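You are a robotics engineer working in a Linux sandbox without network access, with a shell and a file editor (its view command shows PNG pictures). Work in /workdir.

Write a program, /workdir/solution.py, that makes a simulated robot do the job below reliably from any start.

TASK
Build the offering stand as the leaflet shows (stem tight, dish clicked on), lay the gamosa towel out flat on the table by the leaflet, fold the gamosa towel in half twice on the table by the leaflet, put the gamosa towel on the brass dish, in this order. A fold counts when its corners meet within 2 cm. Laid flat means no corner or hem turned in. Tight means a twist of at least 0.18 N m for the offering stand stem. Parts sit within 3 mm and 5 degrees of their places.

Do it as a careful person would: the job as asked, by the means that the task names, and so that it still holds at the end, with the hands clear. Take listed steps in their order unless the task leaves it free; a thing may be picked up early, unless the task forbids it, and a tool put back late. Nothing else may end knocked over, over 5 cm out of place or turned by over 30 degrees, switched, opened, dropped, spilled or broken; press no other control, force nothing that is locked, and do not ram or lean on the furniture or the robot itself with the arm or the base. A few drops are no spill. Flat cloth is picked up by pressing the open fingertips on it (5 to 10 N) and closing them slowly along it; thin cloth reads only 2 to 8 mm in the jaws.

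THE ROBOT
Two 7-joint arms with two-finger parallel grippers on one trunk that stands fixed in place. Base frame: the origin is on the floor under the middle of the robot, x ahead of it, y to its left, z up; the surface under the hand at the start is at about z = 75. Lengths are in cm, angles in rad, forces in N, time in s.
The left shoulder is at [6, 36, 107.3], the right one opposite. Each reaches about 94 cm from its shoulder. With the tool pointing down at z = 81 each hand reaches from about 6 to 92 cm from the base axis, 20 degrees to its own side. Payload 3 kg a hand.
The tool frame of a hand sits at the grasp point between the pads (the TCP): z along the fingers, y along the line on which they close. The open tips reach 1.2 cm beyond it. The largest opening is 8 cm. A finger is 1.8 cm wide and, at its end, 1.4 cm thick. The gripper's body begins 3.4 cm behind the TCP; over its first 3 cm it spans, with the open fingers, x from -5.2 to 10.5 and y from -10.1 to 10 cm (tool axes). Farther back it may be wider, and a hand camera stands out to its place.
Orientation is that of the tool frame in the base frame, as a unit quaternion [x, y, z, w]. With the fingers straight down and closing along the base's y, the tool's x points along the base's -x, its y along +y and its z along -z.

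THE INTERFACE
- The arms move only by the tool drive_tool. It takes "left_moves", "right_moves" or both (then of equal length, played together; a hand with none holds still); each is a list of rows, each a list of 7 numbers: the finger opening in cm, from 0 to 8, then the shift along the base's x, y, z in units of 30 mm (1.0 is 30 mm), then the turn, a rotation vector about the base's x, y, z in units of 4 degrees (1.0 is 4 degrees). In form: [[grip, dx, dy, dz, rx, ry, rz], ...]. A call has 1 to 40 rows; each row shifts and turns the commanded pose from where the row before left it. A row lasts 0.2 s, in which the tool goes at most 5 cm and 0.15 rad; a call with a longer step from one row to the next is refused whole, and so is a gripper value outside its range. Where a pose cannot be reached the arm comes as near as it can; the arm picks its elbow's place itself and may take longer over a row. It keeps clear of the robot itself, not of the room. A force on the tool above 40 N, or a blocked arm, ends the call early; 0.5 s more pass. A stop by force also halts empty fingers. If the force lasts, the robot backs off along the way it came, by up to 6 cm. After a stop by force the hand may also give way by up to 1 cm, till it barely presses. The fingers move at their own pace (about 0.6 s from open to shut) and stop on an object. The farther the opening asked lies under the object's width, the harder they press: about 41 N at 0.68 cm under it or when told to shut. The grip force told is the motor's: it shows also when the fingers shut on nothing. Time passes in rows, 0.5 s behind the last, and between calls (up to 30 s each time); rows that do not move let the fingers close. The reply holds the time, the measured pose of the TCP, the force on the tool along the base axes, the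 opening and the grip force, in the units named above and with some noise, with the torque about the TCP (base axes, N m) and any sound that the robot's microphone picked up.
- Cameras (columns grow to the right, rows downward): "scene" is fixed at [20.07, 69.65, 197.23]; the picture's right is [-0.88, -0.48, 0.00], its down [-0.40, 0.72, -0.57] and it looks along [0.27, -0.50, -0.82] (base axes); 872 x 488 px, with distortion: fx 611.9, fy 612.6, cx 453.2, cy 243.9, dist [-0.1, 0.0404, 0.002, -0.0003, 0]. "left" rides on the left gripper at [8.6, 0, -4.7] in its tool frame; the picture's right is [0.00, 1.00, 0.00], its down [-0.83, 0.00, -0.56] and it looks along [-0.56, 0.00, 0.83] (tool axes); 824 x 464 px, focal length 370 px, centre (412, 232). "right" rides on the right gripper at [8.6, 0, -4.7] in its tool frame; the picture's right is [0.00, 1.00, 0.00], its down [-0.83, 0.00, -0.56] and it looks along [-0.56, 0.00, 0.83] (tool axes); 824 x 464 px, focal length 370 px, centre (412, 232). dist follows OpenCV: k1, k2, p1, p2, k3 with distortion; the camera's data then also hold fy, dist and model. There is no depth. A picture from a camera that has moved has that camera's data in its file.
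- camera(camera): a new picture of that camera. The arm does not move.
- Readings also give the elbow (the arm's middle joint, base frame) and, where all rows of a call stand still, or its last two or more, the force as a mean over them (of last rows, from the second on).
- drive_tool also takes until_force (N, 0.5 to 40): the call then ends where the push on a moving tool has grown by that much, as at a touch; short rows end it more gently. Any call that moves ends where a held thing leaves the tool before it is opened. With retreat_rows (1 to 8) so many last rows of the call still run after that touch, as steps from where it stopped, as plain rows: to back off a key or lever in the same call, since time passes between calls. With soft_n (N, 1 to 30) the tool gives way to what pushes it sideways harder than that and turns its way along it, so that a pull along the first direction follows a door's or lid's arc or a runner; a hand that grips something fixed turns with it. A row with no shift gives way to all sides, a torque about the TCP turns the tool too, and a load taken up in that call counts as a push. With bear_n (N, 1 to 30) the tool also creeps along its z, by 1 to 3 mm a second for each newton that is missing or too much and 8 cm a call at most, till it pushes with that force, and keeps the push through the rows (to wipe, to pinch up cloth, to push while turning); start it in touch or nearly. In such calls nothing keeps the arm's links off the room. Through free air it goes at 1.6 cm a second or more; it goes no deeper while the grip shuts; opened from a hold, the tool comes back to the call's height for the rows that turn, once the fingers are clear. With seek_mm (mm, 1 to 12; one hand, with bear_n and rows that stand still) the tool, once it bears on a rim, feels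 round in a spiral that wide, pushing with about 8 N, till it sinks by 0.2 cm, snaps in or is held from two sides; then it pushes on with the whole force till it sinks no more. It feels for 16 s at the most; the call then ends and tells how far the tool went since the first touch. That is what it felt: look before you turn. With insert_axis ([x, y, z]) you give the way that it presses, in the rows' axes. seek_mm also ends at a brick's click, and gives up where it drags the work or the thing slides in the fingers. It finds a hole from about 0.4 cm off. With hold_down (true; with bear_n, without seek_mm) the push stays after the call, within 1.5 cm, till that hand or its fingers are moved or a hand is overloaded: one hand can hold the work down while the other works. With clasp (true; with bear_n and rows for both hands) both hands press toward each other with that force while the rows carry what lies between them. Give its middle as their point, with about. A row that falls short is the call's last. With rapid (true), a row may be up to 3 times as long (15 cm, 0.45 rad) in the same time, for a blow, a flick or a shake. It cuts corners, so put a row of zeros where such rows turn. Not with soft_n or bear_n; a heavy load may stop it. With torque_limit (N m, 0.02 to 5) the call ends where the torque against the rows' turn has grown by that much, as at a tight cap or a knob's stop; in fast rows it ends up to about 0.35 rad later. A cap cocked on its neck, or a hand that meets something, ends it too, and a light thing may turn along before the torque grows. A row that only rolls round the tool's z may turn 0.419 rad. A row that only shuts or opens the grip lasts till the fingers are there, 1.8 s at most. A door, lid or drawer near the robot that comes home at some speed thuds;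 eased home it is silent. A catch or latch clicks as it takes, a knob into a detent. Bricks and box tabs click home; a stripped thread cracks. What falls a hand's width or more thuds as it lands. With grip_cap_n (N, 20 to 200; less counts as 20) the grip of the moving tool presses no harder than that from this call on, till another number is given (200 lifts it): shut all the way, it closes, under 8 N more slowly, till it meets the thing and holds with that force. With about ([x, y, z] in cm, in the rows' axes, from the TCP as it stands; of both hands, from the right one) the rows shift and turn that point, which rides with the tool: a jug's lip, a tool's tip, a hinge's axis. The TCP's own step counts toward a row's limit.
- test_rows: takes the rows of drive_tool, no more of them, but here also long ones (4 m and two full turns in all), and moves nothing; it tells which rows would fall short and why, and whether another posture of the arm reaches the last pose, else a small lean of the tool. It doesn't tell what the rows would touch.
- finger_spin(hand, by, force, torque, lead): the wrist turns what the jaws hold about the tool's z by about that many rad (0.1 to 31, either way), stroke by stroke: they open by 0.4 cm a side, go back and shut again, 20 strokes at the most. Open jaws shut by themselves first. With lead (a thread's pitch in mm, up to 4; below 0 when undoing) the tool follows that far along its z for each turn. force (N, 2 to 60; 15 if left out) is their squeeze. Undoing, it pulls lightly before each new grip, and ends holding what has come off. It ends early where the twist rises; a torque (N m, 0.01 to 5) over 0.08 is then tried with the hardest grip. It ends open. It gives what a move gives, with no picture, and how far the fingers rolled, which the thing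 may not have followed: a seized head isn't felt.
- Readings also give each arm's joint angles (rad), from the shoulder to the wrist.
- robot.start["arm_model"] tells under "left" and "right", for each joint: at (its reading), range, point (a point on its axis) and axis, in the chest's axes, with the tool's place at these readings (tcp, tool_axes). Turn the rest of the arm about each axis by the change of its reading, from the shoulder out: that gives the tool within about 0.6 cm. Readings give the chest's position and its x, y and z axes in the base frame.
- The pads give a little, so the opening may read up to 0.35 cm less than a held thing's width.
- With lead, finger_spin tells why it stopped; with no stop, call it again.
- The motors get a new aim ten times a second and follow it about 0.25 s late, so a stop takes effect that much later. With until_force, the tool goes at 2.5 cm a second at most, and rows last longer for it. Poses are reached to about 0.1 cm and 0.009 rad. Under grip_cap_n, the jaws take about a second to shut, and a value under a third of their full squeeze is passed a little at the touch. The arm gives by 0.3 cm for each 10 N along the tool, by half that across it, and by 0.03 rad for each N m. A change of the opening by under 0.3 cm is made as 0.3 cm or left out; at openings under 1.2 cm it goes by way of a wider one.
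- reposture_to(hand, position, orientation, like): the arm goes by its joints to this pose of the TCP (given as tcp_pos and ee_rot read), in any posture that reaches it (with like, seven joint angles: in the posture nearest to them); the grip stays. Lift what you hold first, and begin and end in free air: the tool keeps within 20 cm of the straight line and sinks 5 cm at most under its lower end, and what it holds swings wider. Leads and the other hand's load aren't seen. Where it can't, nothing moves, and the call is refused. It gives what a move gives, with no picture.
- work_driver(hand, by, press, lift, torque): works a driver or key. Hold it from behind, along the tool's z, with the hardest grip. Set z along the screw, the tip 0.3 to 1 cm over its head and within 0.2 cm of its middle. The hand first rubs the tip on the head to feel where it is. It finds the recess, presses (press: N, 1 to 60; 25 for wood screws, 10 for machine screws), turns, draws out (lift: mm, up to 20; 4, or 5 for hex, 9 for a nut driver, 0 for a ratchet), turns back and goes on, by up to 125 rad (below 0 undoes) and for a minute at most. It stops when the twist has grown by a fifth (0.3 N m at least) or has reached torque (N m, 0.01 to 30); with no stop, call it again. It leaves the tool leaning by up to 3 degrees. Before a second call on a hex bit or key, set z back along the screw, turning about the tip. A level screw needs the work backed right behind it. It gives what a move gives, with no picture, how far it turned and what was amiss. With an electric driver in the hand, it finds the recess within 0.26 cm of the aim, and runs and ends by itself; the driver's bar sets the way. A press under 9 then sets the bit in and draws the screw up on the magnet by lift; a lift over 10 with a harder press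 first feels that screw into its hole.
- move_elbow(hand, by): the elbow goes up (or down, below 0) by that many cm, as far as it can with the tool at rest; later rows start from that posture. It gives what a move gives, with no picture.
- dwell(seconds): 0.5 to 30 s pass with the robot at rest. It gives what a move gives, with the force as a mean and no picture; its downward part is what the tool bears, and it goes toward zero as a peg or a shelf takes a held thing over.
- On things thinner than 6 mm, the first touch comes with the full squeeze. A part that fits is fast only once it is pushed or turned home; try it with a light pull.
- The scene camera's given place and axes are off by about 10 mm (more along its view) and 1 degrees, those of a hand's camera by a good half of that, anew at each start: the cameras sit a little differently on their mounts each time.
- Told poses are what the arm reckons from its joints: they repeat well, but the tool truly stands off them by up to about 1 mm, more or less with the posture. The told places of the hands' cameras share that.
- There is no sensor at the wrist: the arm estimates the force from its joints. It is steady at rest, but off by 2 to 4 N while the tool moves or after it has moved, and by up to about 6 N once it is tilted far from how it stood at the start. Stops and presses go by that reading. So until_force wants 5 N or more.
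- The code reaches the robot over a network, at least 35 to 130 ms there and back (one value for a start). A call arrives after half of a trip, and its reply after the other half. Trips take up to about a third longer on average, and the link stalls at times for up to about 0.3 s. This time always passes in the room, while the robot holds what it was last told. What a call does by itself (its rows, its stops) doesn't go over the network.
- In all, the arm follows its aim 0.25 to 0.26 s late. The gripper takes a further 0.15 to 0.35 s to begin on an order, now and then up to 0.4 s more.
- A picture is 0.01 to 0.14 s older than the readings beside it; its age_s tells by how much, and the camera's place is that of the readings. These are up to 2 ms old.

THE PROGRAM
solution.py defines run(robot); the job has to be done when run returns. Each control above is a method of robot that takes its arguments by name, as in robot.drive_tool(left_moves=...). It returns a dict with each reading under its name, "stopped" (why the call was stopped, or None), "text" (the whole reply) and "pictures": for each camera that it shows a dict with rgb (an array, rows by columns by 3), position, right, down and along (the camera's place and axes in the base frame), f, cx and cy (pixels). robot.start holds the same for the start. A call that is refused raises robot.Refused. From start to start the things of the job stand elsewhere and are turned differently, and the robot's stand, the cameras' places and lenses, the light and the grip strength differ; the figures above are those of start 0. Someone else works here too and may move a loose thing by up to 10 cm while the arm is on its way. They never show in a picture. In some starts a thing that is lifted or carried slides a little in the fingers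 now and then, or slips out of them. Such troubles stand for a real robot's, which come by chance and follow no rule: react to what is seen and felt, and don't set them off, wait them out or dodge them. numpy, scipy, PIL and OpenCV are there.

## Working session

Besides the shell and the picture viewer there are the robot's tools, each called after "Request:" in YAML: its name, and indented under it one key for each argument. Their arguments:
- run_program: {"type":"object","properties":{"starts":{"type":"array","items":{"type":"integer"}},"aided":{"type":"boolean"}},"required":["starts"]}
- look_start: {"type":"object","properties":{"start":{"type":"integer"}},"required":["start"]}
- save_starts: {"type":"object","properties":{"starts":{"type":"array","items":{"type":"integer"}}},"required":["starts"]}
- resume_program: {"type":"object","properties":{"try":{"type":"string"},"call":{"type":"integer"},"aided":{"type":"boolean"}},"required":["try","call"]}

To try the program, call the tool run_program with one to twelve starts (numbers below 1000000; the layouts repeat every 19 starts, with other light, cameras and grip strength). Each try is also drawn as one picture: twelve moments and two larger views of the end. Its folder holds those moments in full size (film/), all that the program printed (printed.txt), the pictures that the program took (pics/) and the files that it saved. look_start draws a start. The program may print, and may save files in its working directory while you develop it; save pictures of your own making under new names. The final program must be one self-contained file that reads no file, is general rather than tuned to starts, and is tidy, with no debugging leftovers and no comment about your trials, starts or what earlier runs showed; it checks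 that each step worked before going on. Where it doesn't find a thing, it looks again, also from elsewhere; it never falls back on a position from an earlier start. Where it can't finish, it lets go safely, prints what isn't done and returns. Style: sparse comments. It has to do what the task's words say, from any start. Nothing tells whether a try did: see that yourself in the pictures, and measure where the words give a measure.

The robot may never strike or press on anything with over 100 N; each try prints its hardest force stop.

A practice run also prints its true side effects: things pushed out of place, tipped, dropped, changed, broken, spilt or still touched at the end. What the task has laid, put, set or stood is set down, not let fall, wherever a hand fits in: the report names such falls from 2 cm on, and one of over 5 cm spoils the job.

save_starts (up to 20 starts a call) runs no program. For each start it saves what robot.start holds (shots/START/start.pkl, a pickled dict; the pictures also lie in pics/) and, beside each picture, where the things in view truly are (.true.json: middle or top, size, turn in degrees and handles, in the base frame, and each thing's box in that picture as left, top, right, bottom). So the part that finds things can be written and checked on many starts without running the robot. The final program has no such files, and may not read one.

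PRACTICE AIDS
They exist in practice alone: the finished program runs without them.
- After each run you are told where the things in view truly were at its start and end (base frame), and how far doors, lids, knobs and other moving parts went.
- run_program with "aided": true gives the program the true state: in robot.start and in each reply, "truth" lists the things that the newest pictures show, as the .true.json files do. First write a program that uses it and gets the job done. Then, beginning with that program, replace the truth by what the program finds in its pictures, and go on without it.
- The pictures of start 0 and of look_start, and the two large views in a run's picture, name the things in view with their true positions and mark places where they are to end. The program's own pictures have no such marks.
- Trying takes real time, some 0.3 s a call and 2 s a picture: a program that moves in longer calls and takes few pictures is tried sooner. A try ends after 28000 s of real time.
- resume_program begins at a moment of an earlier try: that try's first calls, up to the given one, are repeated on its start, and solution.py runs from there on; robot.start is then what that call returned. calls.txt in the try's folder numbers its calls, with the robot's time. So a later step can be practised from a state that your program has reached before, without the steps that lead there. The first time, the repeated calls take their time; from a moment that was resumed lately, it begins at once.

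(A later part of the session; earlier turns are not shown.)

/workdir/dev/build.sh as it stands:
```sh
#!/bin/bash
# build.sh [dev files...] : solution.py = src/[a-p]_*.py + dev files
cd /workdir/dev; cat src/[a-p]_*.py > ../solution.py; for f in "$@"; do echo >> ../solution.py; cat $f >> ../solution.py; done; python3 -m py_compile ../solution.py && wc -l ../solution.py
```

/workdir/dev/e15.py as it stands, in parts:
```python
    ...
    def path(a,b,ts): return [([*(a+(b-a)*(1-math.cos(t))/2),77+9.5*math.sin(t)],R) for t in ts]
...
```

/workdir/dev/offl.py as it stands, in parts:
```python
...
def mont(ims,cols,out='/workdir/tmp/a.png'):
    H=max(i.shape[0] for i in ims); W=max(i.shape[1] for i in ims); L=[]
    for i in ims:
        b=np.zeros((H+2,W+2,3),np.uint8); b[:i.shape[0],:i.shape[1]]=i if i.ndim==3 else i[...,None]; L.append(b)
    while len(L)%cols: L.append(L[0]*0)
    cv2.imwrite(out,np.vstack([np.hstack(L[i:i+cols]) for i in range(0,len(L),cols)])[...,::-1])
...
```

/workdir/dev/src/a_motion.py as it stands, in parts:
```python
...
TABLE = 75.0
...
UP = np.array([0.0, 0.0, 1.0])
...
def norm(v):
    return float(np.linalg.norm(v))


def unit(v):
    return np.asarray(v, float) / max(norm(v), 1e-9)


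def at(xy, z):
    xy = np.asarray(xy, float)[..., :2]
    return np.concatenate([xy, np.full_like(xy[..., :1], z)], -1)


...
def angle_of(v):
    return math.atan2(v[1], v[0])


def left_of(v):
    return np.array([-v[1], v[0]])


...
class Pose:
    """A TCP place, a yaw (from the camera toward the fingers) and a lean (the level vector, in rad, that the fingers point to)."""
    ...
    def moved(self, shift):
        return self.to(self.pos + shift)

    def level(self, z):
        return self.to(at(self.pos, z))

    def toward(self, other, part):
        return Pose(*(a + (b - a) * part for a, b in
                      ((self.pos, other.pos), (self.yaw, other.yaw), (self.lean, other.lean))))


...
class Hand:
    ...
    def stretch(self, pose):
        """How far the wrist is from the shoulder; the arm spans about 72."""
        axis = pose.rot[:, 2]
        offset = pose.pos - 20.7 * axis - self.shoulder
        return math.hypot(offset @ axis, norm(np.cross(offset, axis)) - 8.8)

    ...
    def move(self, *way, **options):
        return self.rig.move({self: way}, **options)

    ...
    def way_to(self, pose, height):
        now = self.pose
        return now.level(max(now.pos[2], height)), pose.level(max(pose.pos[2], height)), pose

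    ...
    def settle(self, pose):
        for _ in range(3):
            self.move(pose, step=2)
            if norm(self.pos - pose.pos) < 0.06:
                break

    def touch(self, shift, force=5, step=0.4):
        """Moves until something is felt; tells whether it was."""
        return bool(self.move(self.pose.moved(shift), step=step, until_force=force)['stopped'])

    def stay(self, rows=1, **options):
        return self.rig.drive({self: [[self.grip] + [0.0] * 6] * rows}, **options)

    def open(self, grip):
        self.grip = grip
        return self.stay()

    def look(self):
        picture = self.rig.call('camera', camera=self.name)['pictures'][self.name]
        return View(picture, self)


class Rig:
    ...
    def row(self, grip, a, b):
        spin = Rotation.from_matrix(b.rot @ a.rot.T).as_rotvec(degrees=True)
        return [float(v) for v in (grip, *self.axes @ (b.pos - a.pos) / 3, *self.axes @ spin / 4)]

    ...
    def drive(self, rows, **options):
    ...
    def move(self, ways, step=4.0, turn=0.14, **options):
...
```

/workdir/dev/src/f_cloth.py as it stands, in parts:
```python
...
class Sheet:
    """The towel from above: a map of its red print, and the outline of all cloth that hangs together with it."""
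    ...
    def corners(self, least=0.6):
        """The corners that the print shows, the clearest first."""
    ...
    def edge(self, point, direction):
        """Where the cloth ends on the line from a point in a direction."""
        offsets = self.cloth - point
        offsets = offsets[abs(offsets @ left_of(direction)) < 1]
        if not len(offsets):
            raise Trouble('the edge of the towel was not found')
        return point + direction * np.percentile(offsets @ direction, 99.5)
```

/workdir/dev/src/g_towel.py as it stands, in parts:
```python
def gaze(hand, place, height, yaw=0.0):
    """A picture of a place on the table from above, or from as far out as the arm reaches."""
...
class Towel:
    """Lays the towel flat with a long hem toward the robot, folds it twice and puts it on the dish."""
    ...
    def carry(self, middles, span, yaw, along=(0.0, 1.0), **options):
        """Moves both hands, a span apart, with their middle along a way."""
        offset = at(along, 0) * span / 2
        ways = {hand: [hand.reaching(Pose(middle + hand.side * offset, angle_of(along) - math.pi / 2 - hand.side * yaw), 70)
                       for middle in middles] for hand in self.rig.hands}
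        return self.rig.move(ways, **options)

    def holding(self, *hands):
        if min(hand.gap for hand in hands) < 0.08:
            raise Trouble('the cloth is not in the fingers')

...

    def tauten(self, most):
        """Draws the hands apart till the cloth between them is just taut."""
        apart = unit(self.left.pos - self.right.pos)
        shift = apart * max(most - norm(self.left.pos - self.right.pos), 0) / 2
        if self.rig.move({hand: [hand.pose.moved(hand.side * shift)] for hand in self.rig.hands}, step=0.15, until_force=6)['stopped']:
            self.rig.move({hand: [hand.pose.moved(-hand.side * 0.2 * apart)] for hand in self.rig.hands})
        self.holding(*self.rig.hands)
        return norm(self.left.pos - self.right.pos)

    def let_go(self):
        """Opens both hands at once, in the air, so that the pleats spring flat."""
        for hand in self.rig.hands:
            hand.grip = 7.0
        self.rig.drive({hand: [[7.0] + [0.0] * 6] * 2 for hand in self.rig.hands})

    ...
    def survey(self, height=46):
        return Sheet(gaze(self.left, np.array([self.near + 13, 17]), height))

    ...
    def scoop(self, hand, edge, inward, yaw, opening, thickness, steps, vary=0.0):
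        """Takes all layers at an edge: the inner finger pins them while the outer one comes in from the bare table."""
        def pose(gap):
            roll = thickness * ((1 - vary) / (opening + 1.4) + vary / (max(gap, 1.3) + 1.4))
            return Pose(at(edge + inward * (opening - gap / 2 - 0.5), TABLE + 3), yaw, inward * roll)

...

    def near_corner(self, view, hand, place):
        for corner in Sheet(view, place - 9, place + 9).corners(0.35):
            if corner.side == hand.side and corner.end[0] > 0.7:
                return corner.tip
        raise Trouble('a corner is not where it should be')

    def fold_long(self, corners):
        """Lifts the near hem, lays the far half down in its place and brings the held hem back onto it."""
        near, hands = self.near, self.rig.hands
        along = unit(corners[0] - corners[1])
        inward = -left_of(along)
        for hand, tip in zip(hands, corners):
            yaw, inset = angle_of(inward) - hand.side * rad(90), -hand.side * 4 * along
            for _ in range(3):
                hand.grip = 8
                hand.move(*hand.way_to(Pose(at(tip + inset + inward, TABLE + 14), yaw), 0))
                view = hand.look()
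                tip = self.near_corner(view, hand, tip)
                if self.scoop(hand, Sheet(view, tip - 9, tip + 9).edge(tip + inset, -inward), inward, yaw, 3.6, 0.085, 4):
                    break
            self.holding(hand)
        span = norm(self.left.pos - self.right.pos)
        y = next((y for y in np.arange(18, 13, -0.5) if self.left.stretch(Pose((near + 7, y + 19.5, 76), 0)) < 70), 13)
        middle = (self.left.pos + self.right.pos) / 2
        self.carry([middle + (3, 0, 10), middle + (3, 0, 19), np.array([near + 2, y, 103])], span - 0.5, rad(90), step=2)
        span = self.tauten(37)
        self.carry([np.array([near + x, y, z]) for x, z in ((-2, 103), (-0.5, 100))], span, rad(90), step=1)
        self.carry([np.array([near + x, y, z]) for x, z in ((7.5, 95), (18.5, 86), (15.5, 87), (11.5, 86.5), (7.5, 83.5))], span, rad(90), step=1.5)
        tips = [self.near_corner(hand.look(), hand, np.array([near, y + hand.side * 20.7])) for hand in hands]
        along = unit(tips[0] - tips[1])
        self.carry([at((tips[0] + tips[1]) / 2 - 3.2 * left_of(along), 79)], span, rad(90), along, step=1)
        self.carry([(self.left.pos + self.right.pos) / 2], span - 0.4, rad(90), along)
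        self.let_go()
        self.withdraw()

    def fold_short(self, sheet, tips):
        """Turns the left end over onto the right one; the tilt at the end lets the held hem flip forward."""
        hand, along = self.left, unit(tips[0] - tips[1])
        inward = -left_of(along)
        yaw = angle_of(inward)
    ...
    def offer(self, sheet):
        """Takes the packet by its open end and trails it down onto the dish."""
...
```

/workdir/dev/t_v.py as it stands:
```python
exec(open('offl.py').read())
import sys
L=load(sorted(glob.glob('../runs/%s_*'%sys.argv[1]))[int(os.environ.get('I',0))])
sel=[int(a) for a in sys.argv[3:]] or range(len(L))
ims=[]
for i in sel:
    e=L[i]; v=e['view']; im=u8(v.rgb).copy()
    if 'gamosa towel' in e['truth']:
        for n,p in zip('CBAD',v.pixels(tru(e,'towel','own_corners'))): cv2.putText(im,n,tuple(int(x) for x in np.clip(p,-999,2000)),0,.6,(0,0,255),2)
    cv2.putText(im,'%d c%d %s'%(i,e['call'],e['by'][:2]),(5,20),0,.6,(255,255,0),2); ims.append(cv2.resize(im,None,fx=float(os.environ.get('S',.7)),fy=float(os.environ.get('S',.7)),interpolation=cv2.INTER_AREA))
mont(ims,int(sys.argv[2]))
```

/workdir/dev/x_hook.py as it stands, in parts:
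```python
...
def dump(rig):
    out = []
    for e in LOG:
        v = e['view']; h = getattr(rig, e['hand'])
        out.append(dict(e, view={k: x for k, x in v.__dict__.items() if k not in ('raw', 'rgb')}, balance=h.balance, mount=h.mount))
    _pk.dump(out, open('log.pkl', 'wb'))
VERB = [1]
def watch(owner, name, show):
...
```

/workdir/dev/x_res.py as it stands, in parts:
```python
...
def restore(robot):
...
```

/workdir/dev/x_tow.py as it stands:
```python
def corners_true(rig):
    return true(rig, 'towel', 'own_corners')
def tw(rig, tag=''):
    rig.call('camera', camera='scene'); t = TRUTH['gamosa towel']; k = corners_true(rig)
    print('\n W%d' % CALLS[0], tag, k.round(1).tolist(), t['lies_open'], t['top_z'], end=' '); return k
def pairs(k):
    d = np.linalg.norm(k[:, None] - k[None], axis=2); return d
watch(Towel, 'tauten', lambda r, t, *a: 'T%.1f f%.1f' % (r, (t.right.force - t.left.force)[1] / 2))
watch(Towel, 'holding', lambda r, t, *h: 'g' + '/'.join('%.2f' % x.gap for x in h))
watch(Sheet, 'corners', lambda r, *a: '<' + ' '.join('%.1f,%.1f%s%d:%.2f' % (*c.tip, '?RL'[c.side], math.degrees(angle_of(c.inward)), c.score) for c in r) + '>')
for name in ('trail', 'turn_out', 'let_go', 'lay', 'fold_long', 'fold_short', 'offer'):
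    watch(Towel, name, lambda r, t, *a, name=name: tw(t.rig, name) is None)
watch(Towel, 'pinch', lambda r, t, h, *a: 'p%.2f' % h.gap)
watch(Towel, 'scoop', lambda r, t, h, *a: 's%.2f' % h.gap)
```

```bash
cd /workdir/dev; python3 - <<'E'
s=open('src/g_towel.py').read()
a=s.index('    def tauten('); b=s.index('    def let_go(')
s=s[:a]+'''    def tauten(self, most):
        """Draws the hands apart in small steps till the cloth between them is just taut."""
        left, right = self.left, self.right
        apart, pulls = unit(left.pos - right.pos), []
        while norm(left.pos - right.pos) < most and not (len(pulls) > 1 and pulls[-1] > min(pulls[-3:]) + 2.5):
            step = {hand: self.rig.row(0, hand.pose, hand.pose.moved(hand.side * 0.25 * apart)) for hand in self.rig.hands}
            self.rig.drive({hand: [row] for hand, row in step.items()})
            pulls.append((right.force - left.force) @ apart / 2)
            self.holding(left, right)
        return norm(left.pos - right.pos)

'''+s[b:]
open('src/g_towel.py','w').write(s)
E
cat > x_e1.py <<'E'
def near_tips(s): return sorted([c.tip for c in s.corners(.4) if c.end[0] > .7], key=lambda p: -p[1])
watch(Towel, 'holding', lambda r, t, *h: 'f%.1f' % ((t.right.force - t.left.force)[1] / 2))
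watch(Towel, 'carry', lambda r, t, *a, **k: tw(t.rig, 'carry') is None)
def run(robot):
    rig, dish = restore(robot); t = Towel(rig, dish)
    try:
        t.fold_long(near_tips(t.survey()))
        s = Sheet(gaze(t.left, np.array([t.near + 6.5, 18]), 30), z=TABLE + .25); t.fold_short(s, near_tips(s))
        s = Sheet(gaze(t.left, np.array([t.near + 6.5, 7]), 30), z=TABLE + .4); s.corners(.3); t.offer(s).corners(.3)
    except Trouble as e: print('TROUBLE', e); tw(rig)
    finally: dump(rig)
E
./build.sh x_hook.py x_res.py x_tow.py x_e1.py
```

```text
1405 ../solution.py
```

Request:
resume_program:
  try: "061_start100"
  call: 262
  aided: true

```text
start 100: the program ran to its end; ended at 487 s after 37 calls; force stops 0; side effects: xo towel is still touched; picture: runs/064_start100/film.png
truly, at the start (base frame, cm): offering stand foot middle [61.0, -39.9, 80.3], turned -91.0 degrees; petal ring middle [43.5, -27.0, 75.6], turned 20.0 degrees; silver collar middle [43.2, -37.3, 76.0], turned -3.0 degrees; offering stand stem middle [45.6, -47.0, 77.5], turned -105.0 degrees; brass dish middle [59.0, -14.0, 76.7], turned -90.0 degrees; gamosa towel middle [52.5, 16.8, 76.9], its own corners [[46.2, 20.7, 76.1], [46.1, 7.8, 78.3], [55.0, 2.1, 76.1], [58.4, 21.9, 75.1]], 28% lying open; table by the leaflet top [59.5, -10.0, 75.0], turned -90.0 degrees; brass dish top [59.0, -14.0, 76.5], turned -90.0 degrees
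truly, at the end (base frame, cm): offering stand foot middle [61.0, -40.3, 80.3], turned -83.0 degrees; brass dish middle [61.0, -40.3, 91.7], turned -123.0 degrees; gamosa towel middle [49.1, 8.3, 77.4], its own corners [[41.1, -11.7, 75.3], [44.9, 26.5, 75.1], [48.1, 28.0, 83.6], [47.3, -10.9, 82.1]], 45% lying open; table by the leaflet top [59.5, -10.0, 75.0], turned -90.0 degrees; brass dish top [61.0, -40.3, 91.5], turned -123.0 degrees; offering stand leaflet middle [85.0, -10.0, 88.3], turned -90.0 degrees
<2.4,-3.0L37:0.94 3.8,38.5R-43:0.91 30.1,36.9L-137:0.85 29.0,-4.3R135:0.83> <3.9,38.4R-44:0.91> s0.31 g0.31 f0.4 <1.7,-0.8L34:0.95> s0.29 g0.29 f0.5 
 W27 carry [[6.6, -2.4, 78.4], [3.7, 33.8, 78.6], [5.7, 36.7, 103.5], [4.0, -0.6, 101.6]] 0.15 103.5 g0.31/0.29 f0.0 g0.31/0.29 f1.4 g0.31/0.29 f3.8 T32.3 f3.8 
 W32 carry [[2.5, -2.4, 75.4], [0.9, 35.7, 75.8], [3.3, 37.5, 100.5], [1.5, -1.2, 98.7]] 0.12 100.5 
 W34 carry [[3.6, -2.2, 75.3], [7.4, 36.0, 75.1], [10.6, 37.5, 83.6], [9.7, -1.4, 82.1]] 0.45 83.8 <> TROUBLE a corner is not where it should be

 W36  [[3.6, -2.2, 75.3], [7.4, 36.0, 75.1], [10.6, 37.5, 83.6], [9.8, -1.4, 82.1]] 0.45 83.8
```

```bash
cd /workdir/dev; S=.7 python3 t_v.py 064 2; ls ../runs/064*/film ../runs/064*/pics | head -50
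```

```text
../runs/064_start100/film:
00_435s.png
01_435s.png
02_435s.png
03_459s.png
04_475s.png
05_475s.png
06_480s.png
07_480s.png
08_486s.png
09_487s.png
10_487s.png
11_487s.png

../runs/064_start100/pics:
312_left.json
312_left.png
313_scene.json
313_scene.png
315_left.json
315_left.png
317_left.json
317_left.png
329_right.json
329_right.png
341_scene.json
341_scene.png
346_scene.json
346_scene.png
348_scene.json
348_scene.png
349_left.json
349_left.png
350_scene.json
350_scene.png
```

View /workdir/tmp/a.png

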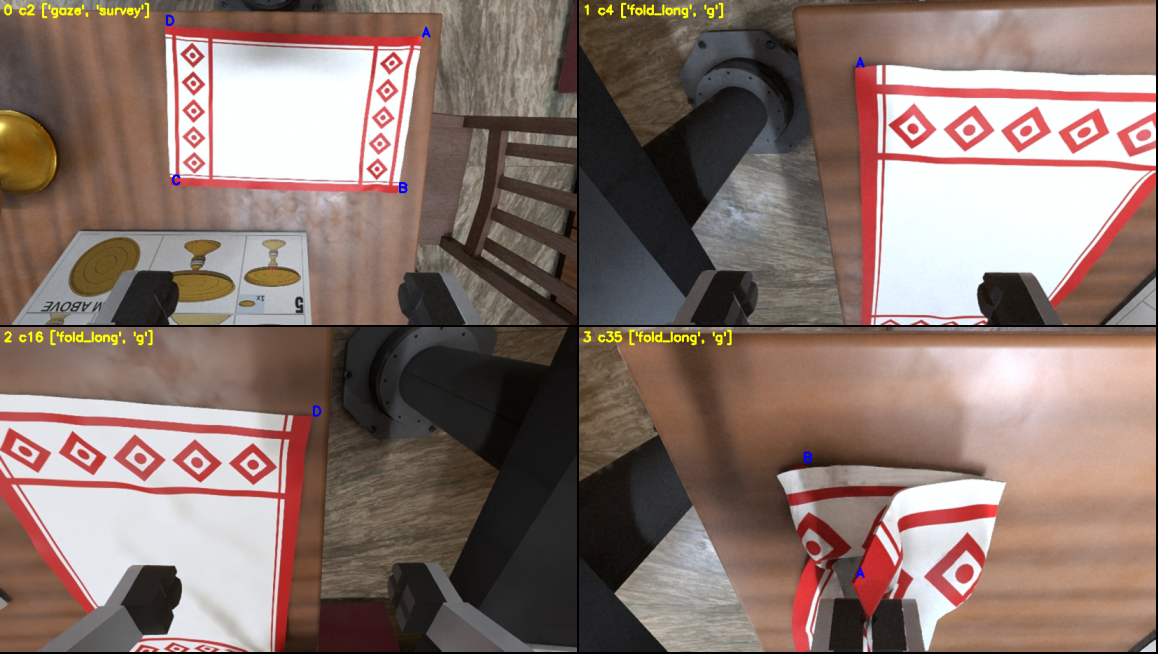

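```bash
cd /workdir/dev; python3 - <<'E'
exec(open('offl.py').read())
R='../runs/064_start100/'
ims=[cv2.imread(R+f)[...,::-1] for f in ('pics/341_scene.png','pics/346_scene.png','pics/348_scene.png')]+[cv2.imread(R+'film/'+f)[...,::-1] for f in ('04_475s.png','06_480s.png','08_486s.png')]
print([i.shape for i in ims])
mont([cv2.resize(i,(654,366)) for i in ims],2)
E
```

```text
[(488, 872, 3), (488, 872, 3), (488, 872, 3), (400, 640, 3), (400, 640, 3), (400, 640, 3)]
```

View /workdir/tmp/a.png

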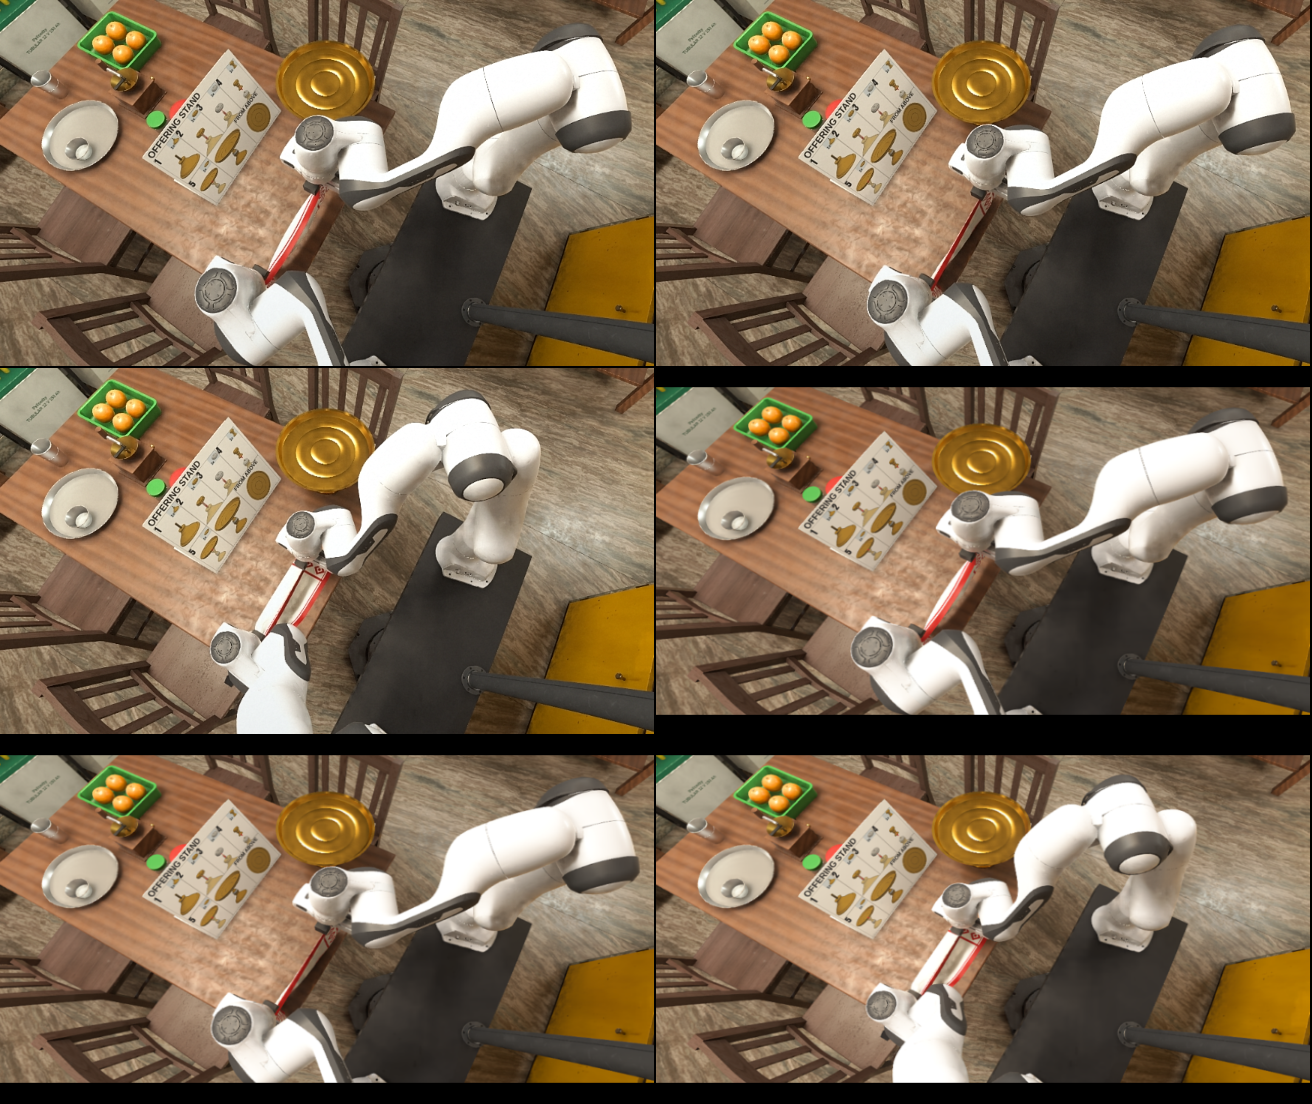

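```bash
cd /workdir/dev; python3 - <<'E'
s=open('src/g_towel.py').read()
s=s.replace("not (len(pulls) > 1 and pulls[-1] > min(pulls[-3:]) + 2.5)","not (pulls and pulls[-1] > pulls[0] + 4.5)")
a=s.index("        span = norm(self.left.pos - self.right.pos)\n        y = next((y for y in np.arange(18, 13"); b=s.index("        along = unit(tips[0] - tips[1])\n        self.carry([at((tips")
s=s[:a]+'''        span = self.tauten(37)
        y = next((y for y in np.arange(18, 13, -0.5) if self.left.stretch(Pose((near + 7, y + 19.5, 76), 0)) < 70), 13)
        middle = (self.left.pos + self.right.pos) / 2
        self.carry([middle + (3, 0, 10), middle + (3, 0, 19), np.array([near + 2, y, 103])], span, rad(90), step=1.5)
        for _ in range(3):
            self.carry([np.array([near + x, y, z]) for x, z in ((-6, 103), (-5, 99.3), (5.5, 98.3), (10.5, 95))], span, rad(90), step=1)
            self.carry([np.array([near + x, y, z]) for x, z in ((19, 86), (16, 87), (12, 86.5), (8, 83.5))], span, rad(90), step=1.5)
            try:
                tips = [self.near_corner(hand.look(), hand, np.array([near, y + hand.side * 20.7])) for hand in hands]
                if _: break
            except Trouble:
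                pass
            self.carry([np.array([near + 8, y, 95]), np.array([near + 4, y, 103])], span, rad(90), step=1.5)
'''+s[b:]
open('src/g_towel.py','w').write(s)
E
sed -i "s/^watch(Towel, 'carry'.*/&\nwatch(Towel, 'scoop', lambda r, t, *a, **k: tw(t.rig, 'scoop') is None)/" x_e1.py
./build.sh x_hook.py x_res.py x_tow.py x_e1.py
```

```text
1411 ../solution.py
```

Request:
resume_program:
  try: "061_start100"
  call: 262
  aided: true

```text
start 100: the program crashed; ended at 526 s after 54 calls; force stops 0; side effects: xo towel is still touched; picture: runs/065_start100/film.png
truly, at the start (base frame, cm): offering stand foot middle [61.0, -39.9, 80.3], turned -91.0 degrees; petal ring middle [43.5, -27.0, 75.6], turned 20.0 degrees; silver collar middle [43.2, -37.3, 76.0], turned -3.0 degrees; offering stand stem middle [45.6, -47.0, 77.5], turned -105.0 degrees; brass dish middle [59.0, -14.0, 76.7], turned -90.0 degrees; gamosa towel middle [52.5, 16.8, 76.9], its own corners [[46.2, 20.7, 76.1], [46.1, 7.8, 78.3], [55.0, 2.1, 76.1], [58.4, 21.9, 75.1]], 28% lying open; table by the leaflet top [59.5, -10.0, 75.0], turned -90.0 degrees; brass dish top [59.0, -14.0, 76.5], turned -90.0 degrees
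truly, at the end (base frame, cm): brass dish middle [61.0, -40.3, 91.7], turned -123.0 degrees; gamosa towel middle [45.5, 8.4, 92.1], its own corners [[42.9, -11.8, 79.8], [47.6, 25.1, 79.0], [46.5, 26.4, 102.8], [44.3, -10.7, 103.2]], 15% lying open; table by the leaflet top [59.5, -10.0, 75.0], turned -90.0 degrees; brass dish top [61.0, -40.3, 91.5], turned -123.0 degrees; offering stand leaflet middle [85.0, -10.0, 88.3], turned -90.0 degrees
<2.4,-3.0L37:0.93 3.8,38.5R-43:0.92 30.1,36.9L-137:0.85 28.9,-4.2R135:0.83> <4.0,38.3R-45:0.90> s0.22 
 W14 scoop [[27.9, -3.6, 75.1], [29.6, 37.3, 75.6], [8.2, 36.9, 79.0], [1.3, -0.7, 75.1]] 0.93 79.0 g0.22 f1.4 <1.5,-0.7L34:0.95> s0.29 
 W26 scoop [[25.8, -4.2, 75.1], [29.7, 37.0, 75.7], [8.3, 36.9, 79.0], [4.2, 0.5, 78.2]] 0.87 79.6 g0.29 f0.7 g0.22/0.29 f1.6 g0.22/0.29 f2.0 g0.22/0.29 f4.2 g0.22/0.29 f6.5 T32.9 f6.5 
 W32 carry [[6.1, -2.4, 79.6], [4.4, 35.4, 79.2], [7.0, 36.0, 102.9], [4.7, -1.2, 103.1]] 0.13 104.4 
 W34 carry [[6.8, -2.4, 75.1], [12.7, 36.9, 75.1], [15.5, 36.1, 94.9], [13.2, -1.2, 95.2]] 0.31 96.5 
 W36 carry [[6.8, -2.4, 75.4], [12.8, 36.9, 75.1], [13.0, 36.7, 84.1], [10.7, -1.2, 83.7]] 0.42 85.1 <> 
 W39 carry [[5.3, -2.2, 79.8], [10.0, 35.1, 79.1], [9.0, 35.9, 102.8], [6.8, -1.2, 103.1]] 0.16 104.5 
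 W41 carry [[6.8, -2.4, 75.1], [12.3, 37.0, 75.1], [15.4, 35.8, 94.8], [13.1, -1.1, 95.2]] 0.31 96.5 
 W43 carry [[6.8, -2.4, 75.4], [12.3, 37.1, 75.1], [13.1, 36.6, 84.0], [10.8, -1.2, 83.7]] 0.42 85.1 <> 
 W46 carry [[5.5, -2.3, 79.7], [10.0, 35.1, 79.0], [9.0, 35.9, 102.7], [6.7, -1.1, 103.1]] 0.15 104.4 
 W48 carry [[6.7, -2.4, 75.1], [12.6, 37.0, 75.1], [15.4, 35.8, 94.8], [13.1, -1.2, 95.2]] 0.31 96.6 
 W50 carry [[6.9, -2.3, 75.4], [12.6, 37.1, 75.1], [13.0, 36.7, 84.0], [10.7, -1.2, 83.7]] 0.42 85.0 <> 
 W53 carry [[5.3, -2.3, 79.9], [10.1, 34.9, 79.0], [9.0, 35.9, 102.8], [6.8, -1.2, 103.2]] 0.15 104.6 Traceback (most recent call last):
  File "<frozen runpy>", line 203, in _run_module_as_main
  File "<frozen runpy>", line 88, in _run_code
  File "solution.py", line 1407, in run
    t.fold_long(near_tips(t.survey()))
    ~~~~~~~~~~~^^^^^^^^^^^^^^^^^^^^^^^
  File "solution.py", line 1360, in g
    r = f(*a, **k)
  File "solution.py", line 1284, in fold_long
    along = unit(tips[0] - tips[1])
                 ^^^^
UnboundLocalError: cannot access local variable 'tips' where it is not associated with a value
```

```bash
cd /workdir/dev; python3 - <<'E'
exec(open('offl.py').read())
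R='../runs/065_start100/'
fs=sorted(glob.glob(R+'pics/*.png')); print([os.path.basename(f) for f in fs])
ims=[cv2.imread(f)[...,::-1][130:430,150:450] for f in fs if 'scene' in f][1:7]
ims=[cv2.resize(i,(440,440),interpolation=cv2.INTER_CUBIC) for i in ims]
l=[cv2.imread(f)[...,::-1] for f in fs if 'left' in f][-3:]
mont(ims+[cv2.resize(i[:,190:654],(440,440)) for i in l],3)
E
```

```text
['312_left.png', '313_scene.png', '315_left.png', '317_left.png', '327_scene.png', '329_right.png', '339_scene.png', '345_scene.png', '347_scene.png', '349_scene.png', '350_left.png', '352_scene.png', '354_scene.png', '356_scene.png', '357_left.png', '359_scene.png', '361_scene.png', '363_scene.png', '364_left.png', '366_scene.png']
```

View /workdir/tmp/a.png

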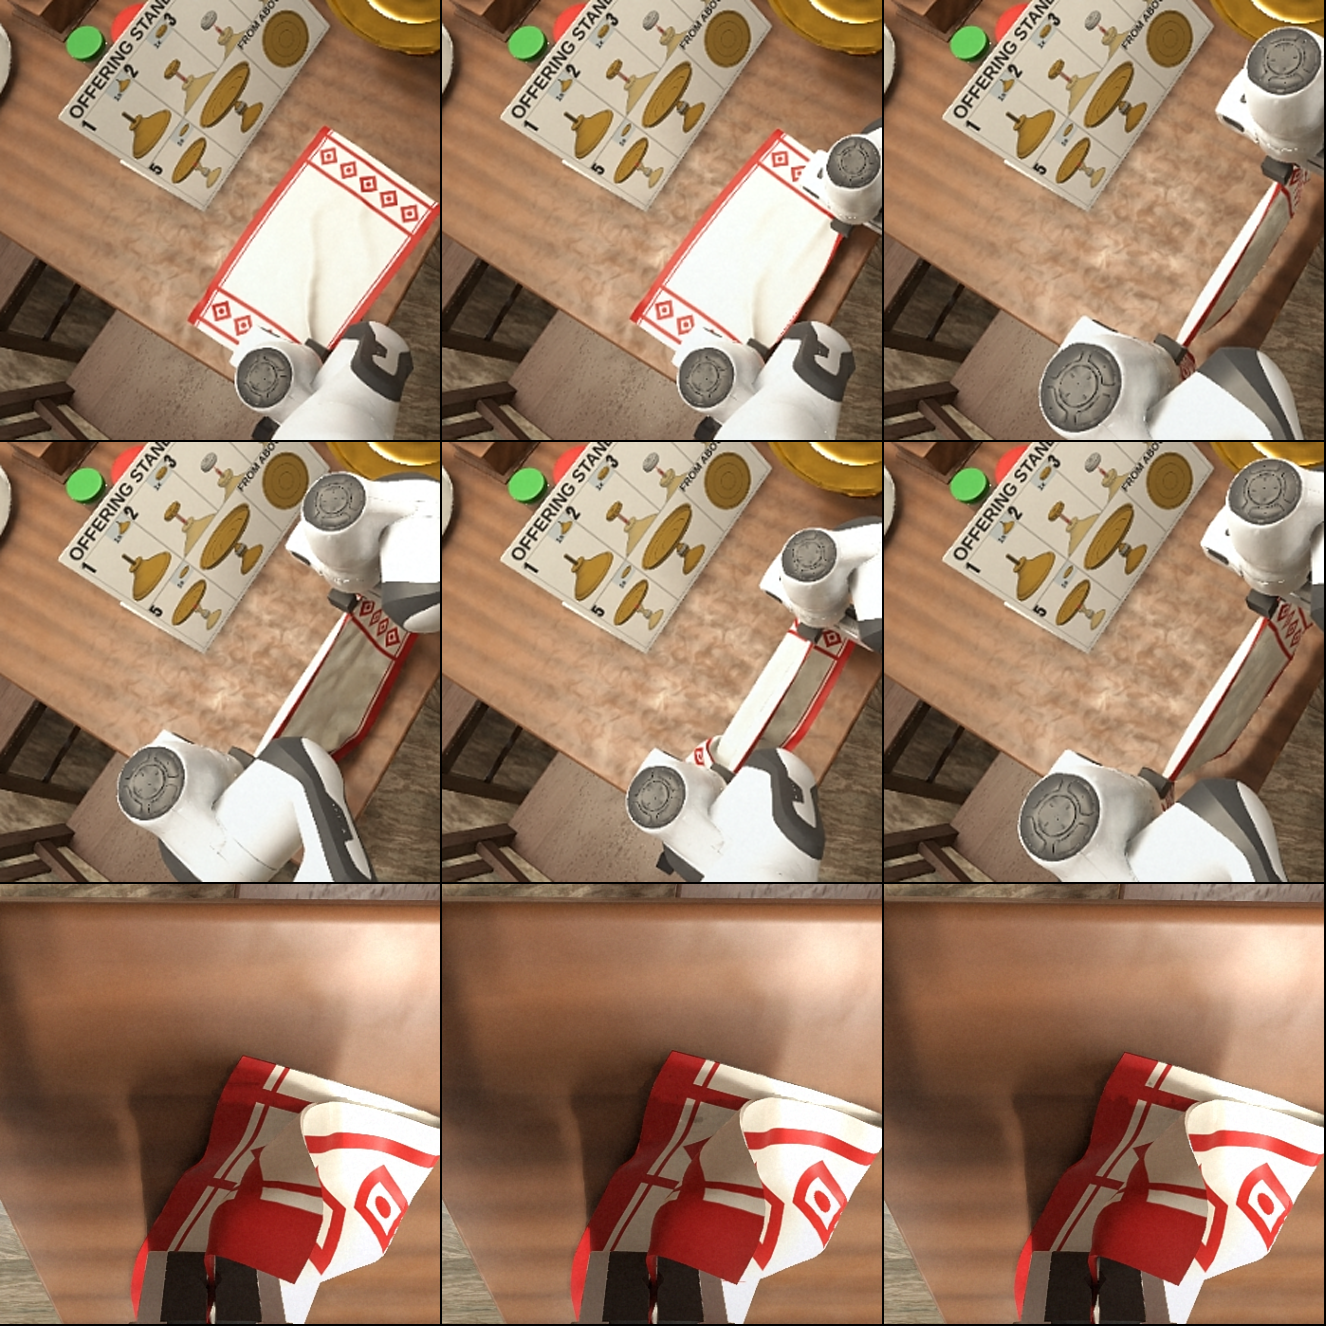

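```bash
cd /workdir/dev; grep -n "def scoop" -A22 base0.py | head -60; python3 - <<'E'
exec(open('offl.py').read())
R=glob.glob('../runs/038*/')[0]
fs=sorted(glob.glob(R+'pics/*.png')); print([os.path.basename(f) for f in fs])
l=[cv2.imread(f)[...,::-1] for f in fs][1:13]
mont([cv2.resize(i[:,140:684],(330,282)) for i in l],4)
E
```

```text
125:def scoop(g,h,E,u,R0,w=5,c=.4,roll=3,n=5,f=6,keep=1,shots=False,roll1=None):
126-    u=np.array([*u,0.]); ax=np.cross(u,[0,0,1]); R=rv(ax*math.radians(roll))@R0
127-    p=np.array([*E,0.])+u*(w/2-c)
128-    g.move(h,[*p[:2],max(g.pos(h)[2],80)],R,grip=w); g.move(h,[*p[:2],78.5]); g.move(h,[*p[:2],75],step=.5,until_force=5)
129-    if shots: g.shot(h)
130-    gs=list(np.linspace(w,1.3,n)[1:])+[0]; prev=w
131-    for s in gs:
132-        d=u*(prev-s)/2*keep/3; prev=s
133-        r=g.call('drive_tool',**{h+'_moves':[[float(x) for x in (s,*(d/2),0,0,0)]]*2+[[float(s),0,0,0,0,0,0]]*(1 if s else 3)},bear_n=f)
134-        if shots: g.shot(h)
135-    g.grip[h]=0; brief(r,h)
136-def unscoop(g,h,u,w=5,n=4,f=4):
137-    u=np.array([*u,0.]); p=g.pos(h); g.move(h,[p[0],p[1],75],step=.4,until_force=5)
138-    prev=0.4
139-    for s in np.linspace(0,w,n+1)[1:]:
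140-        d=u*(prev-s)/2/3; prev=s
141-        r=g.call('drive_tool',**{h+'_moves':[[float(x) for x in (s,*(d/2),0,0,0)]]*2+[[float(s),0,0,0,0,0,0]]},bear_n=f)
142-    g.grip[h]=w; brief(r,h)
143-def letgo(g,h,u,R0,w=5,roll=-8,n=3,pin=True):
144-    u=np.array([*u,0.]); R=rv(np.cross(u,[0,0,1])*math.radians(roll))@R0
145-    p=g.pos(h); g.move(h,p,R)
146-    if pin: g.move(h,[p[0],p[1],p[2]-3],step=.3,until_force=5); g.move(h,g.pos(h)+[0,0,.08])
147-    prev=0.4; rows=[]
--
160:def scoop3(g,h,E,u,R0,w=5,t=.26,c=.5,n=4,f=6,vary=1.,end=1.3):
161-    u=np.array([*u,0.]); ax=np.cross(u,[0,0,1]); th=lambda s: t/(w+1.4)+vary*(t/(max(s,end)+1.4)-t/(w+1.4))
162-    p=np.array([*E,0.])+u*(w/2-c)
163-    g.move(h,[*p[:2],max(g.pos(h)[2],80)],rv(ax*th(w))@R0,grip=w); g.move(h,[*p[:2],78]); g.call('drive_tool',**{h+'_moves':g.rows(h,[([*p[:2],75],None)],step=.5)},until_force=5)
164-    z=g.pos(h)[2]; prev=w
165-    for s in list(np.linspace(w,end,n)[1:])+[0]:
166-        d=u*(prev-s)/2/3; r=np.degrees(ax*(th(s)-th(prev)))/4; prev=s
167-        q=g.call('drive_tool',**{h+'_moves':[[float(x) for x in (s,*(d/2),*(r/2))]]*2+[[float(s),0,0,0,0,0,0]]*(1 if s else 3)},bear_n=f)
168-    g.grip[h]=0; return z,q[h+'_finger_gap']
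169-def kk(g,cam):
170-    g.shot(cam); return np.array(thing(g.truth,'towel')['own_corners'])
['273_left.png', '276_left.png', '288_left.png', '296_right.png', '298_left.png', '299_right.png', '306_left.png', '307_right.png', '309_left.png', '310_right.png', '312_left.png', '313_right.png', '315_left.png', '316_right.png', '318_left.png', '319_right.png', '321_left.png', '322_right.png', '324_left.png', '325_right.png', '327_left.png', '328_right.png', '331_left.png', '332_right.png', '336_left.png']
```

View /workdir/tmp/a.png

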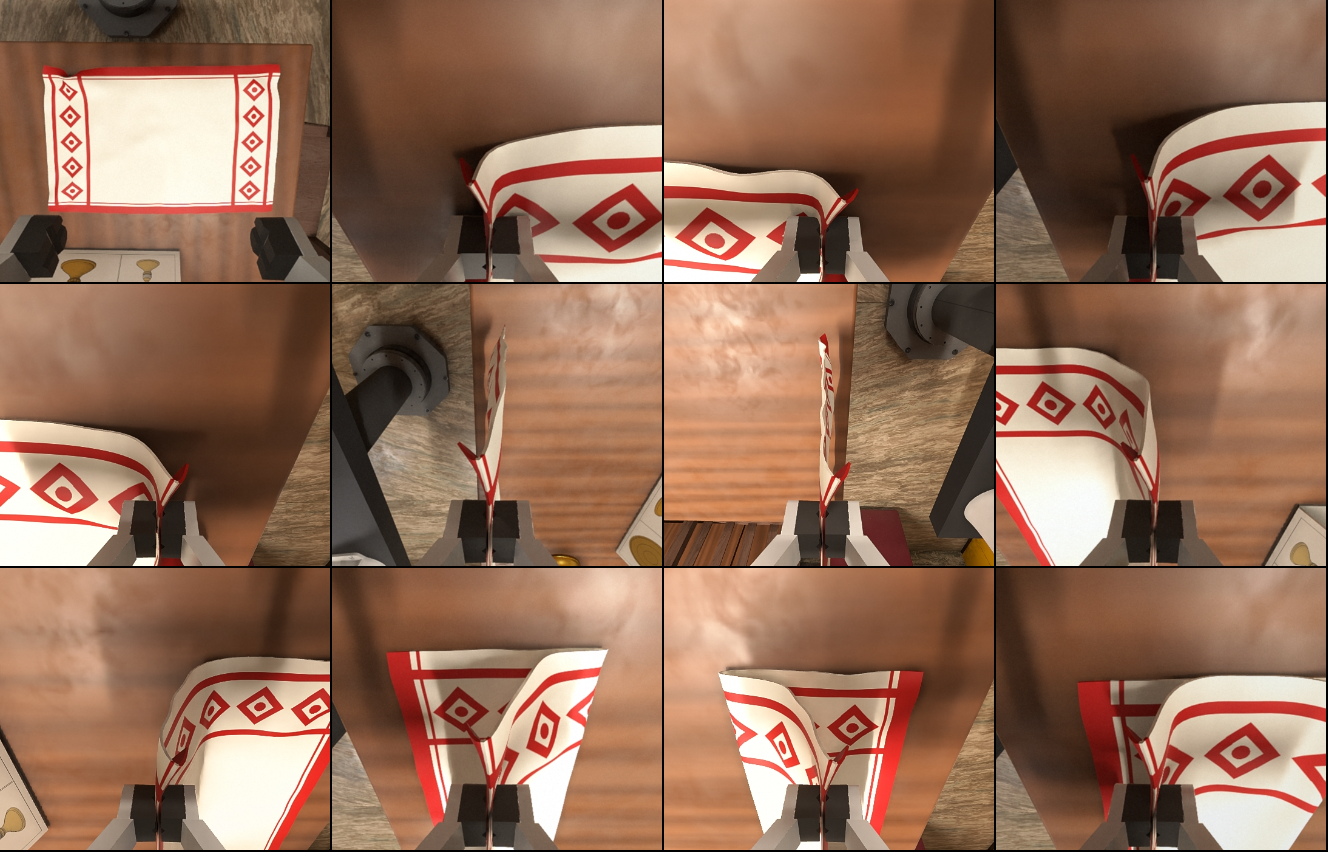

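```bash
cd /workdir/dev; python3 - <<'E'
s=open('src/g_towel.py').read()
a=s.index('    def scoop('); b=s.index('    def near_corner(')
s=s[:a]+'''    def scoop(self, hand, start, inward, yaw, opening, thickness=0.0, steps=4, vary=0.0):
        """Gathers a ridge along an edge: the inner finger pins the cloth while the outer one comes in from start.

        The hand rolls by the thickness of the layers where the outer finger starts on the bare table.
        """
        def pose(gap):
            roll = thickness * ((1 - vary) / (opening + 1.4) + vary / (max(gap, 1.3) + 1.4))
            return Pose(at(start + inward * (opening - gap / 2), TABLE + 3), yaw, inward * roll)

        hand.grip = opening
        hand.move(*hand.way_to(pose(opening), 0), step=3)
        hand.settle(pose(opening))
        hand.touch(-3 * UP, force=5, step=0.5)
        gaps = [*np.linspace(opening, 1.3, steps), 0.0]
        rows = [[opening] + [0.0] * 6] * 3
        for before, gap in zip(gaps, gaps[1:]):
            rows += [self.rig.row(gap, pose(before), pose(before).toward(pose(gap), 0.5))] * 2 + [[float(gap)] + [0.0] * 6]
        hand.grip = 0
        self.rig.drive({hand: rows + rows[-1:]}, bear_n=7)
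        hand.move(hand.pose.moved(2 * UP), step=1)
        return hand.gap > 0.08

'''+s[b:]
open('src/g_towel.py','w').write(s)
E
cat > x_e2.py <<'E'
def near_tips(s): return sorted([c.tip for c in s.corners(.4) if c.end[0] > .7], key=lambda p: -p[1])
def run(robot):
    rig, dish = restore(robot); t = Towel(rig, dish); VERB[0] = 0
    try:
        corners = near_tips(t.survey()); along = unit(corners[0] - corners[1]); inward = -left_of(along)
        for c, w, ins in ((.7, 3.6, 4), (.3, 3.6, 4), (.7, 4.2, 3), (1.1, 3.6, 3)):
          for i, hand in enumerate(rig.hands):
            tip = corners[i]
            yaw, inset = angle_of(inward) - hand.side * rad(90), -hand.side * ins * along
            hand.grip = 8
            hand.move(*hand.way_to(Pose(at(tip + inset + inward, TABLE + 14), yaw), 0))
            view = hand.look(); corners[i] = tip = t.near_corner(view, hand, tip)
            t0 = rig.state['clock']
            t.scoop(hand, Sheet(view, tip - 9, tip + 9).edge(tip + inset, -inward) + c * inward, inward, yaw, w)
            print('\n', c, w, ins, hand.name, 'tip', tip, 'gap', hand.gap, hand.pos, '%.0fs' % (rig.state['clock'] - t0)); hand.look(); tw(rig)
            hand.move(hand.pose.level(79)); hand.grip = 7; hand.stay(2); hand.move(hand.pose.level(89)); tw(rig)
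    except Trouble as e: print('TROUBLE', e); tw(rig)
    finally: dump(rig)
E
./build.sh x_hook.py x_res.py x_tow.py x_e2.py
```

```text
1420 ../solution.py
```

Request:
resume_program:
  try: "061_start100"
  call: 262
  aided: true

```text
start 100: the program ran to its end; ended at 470 s after 26 calls; force stops 0; side effects: none; picture: runs/066_start100/film.png
truly, at the start (base frame, cm): offering stand foot middle [61.0, -39.9, 80.3], turned -91.0 degrees; petal ring middle [43.5, -27.0, 75.6], turned 20.0 degrees; silver collar middle [43.2, -37.3, 76.0], turned -3.0 degrees; offering stand stem middle [45.6, -47.0, 77.5], turned -105.0 degrees; brass dish middle [59.0, -14.0, 76.7], turned -90.0 degrees; gamosa towel middle [52.5, 16.8, 76.9], its own corners [[46.2, 20.7, 76.1], [46.1, 7.8, 78.3], [55.0, 2.1, 76.1], [58.4, 21.9, 75.1]], 28% lying open; table by the leaflet top [59.5, -10.0, 75.0], turned -90.0 degrees; brass dish top [59.0, -14.0, 76.5], turned -90.0 degrees
truly, at the end (base frame, cm): offering stand foot middle [61.0, -40.3, 80.3], turned -83.0 degrees; brass dish middle [61.0, -40.3, 91.7], turned -123.0 degrees; gamosa towel middle [54.1, 8.2, 75.2], its own corners [[65.7, -13.3, 75.1], [67.5, 27.5, 75.6], [42.2, 29.1, 76.0], [41.4, -11.0, 75.1]], 95% lying open; table by the leaflet top [59.5, -10.0, 75.0], turned -90.0 degrees; brass dish top [61.0, -40.3, 91.5], turned -123.0 degrees; offering stand leaflet middle [85.0, -10.0, 88.3], turned -90.0 degrees

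 0.7 3.6 4 left tip [ 3.97 38.3 ] gap 0.16 [ 8.25 34.16 78.16] 11s

 W13  [[28.1, -3.7, 75.1], [30.0, 37.0, 75.6], [7.4, 37.8, 77.8], [1.5, -0.9, 75.1]] 0.94 79.1 
 W17  [[28.1, -3.7, 75.1], [30.0, 37.0, 75.6], [6.0, 39.4, 76.0], [1.5, -0.9, 75.1]] 0.95 76.7 
  !call 24 it slipped out of the fingers [('r', [6.6, 3.0, 78.0], 0.0)]
TROUBLE it slipped out of the fingers

 W25  [[28.2, -3.8, 75.1], [30.0, 37.0, 75.6], [4.7, 38.6, 76.0], [3.9, -1.5, 75.1]] 0.95 76.6
```

```bash
cd /workdir/dev; S=.4 python3 t_v.py 066 4 2 4 6 8 10 12 14 16
```

```text
Traceback (most recent call last):
  File "/workdir/dev/t_v.py", line 7, in <module>
    e=L[i]; v=e['view']; im=u8(v.rgb).copy()
      ~^^^
IndexError: list index out of range
```

```bash
cd /workdir/dev; python3 - <<'E'
exec(open('offl.py').read())
R=glob.glob('../runs/066*/')[0]
fs=sorted(glob.glob(R+'pics/*.png')); print([os.path.basename(f) for f in fs])
l=[cv2.imread(f)[...,::-1] for f in fs][2:]
mont([cv2.resize(i,(660,371)) for i in l],2)
E
tail -28 ../runs/066*/calls.txt | tr '\n' ';'
```

```text
['312_left.png', '313_scene.png', '315_left.png', '317_left.png', '325_left.png', '326_scene.png', '330_scene.png', '332_right.png', '338_scene.png']
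261 434.9 s drive_tool;262 435.0 s camera;263 435.1 s camera;264 436.7 s drive_tool;265 436.8 s camera;266 441.4 s drive_tool;267 441.5 s camera;268 443.1 s drive_tool;269 444.0 s drive_tool;270 444.8 s drive_tool;271 445.7 s drive_tool;272 447.5 s drive_tool;273 451.3 s drive_tool;274 452.3 s drive_tool;275 452.4 s camera;276 452.6 s camera;277 453.5 s drive_tool;278 455.1 s drive_tool;279 456.3 s drive_tool;280 456.4 s camera;281 460.0 s drive_tool;282 460.2 s camera;283 462.6 s drive_tool;284 463.4 s drive_tool;285 465.0 s drive_tool;286 469.4 s drive_tool;287 470.3 s drive_tool;288 470.4 s camera;
```

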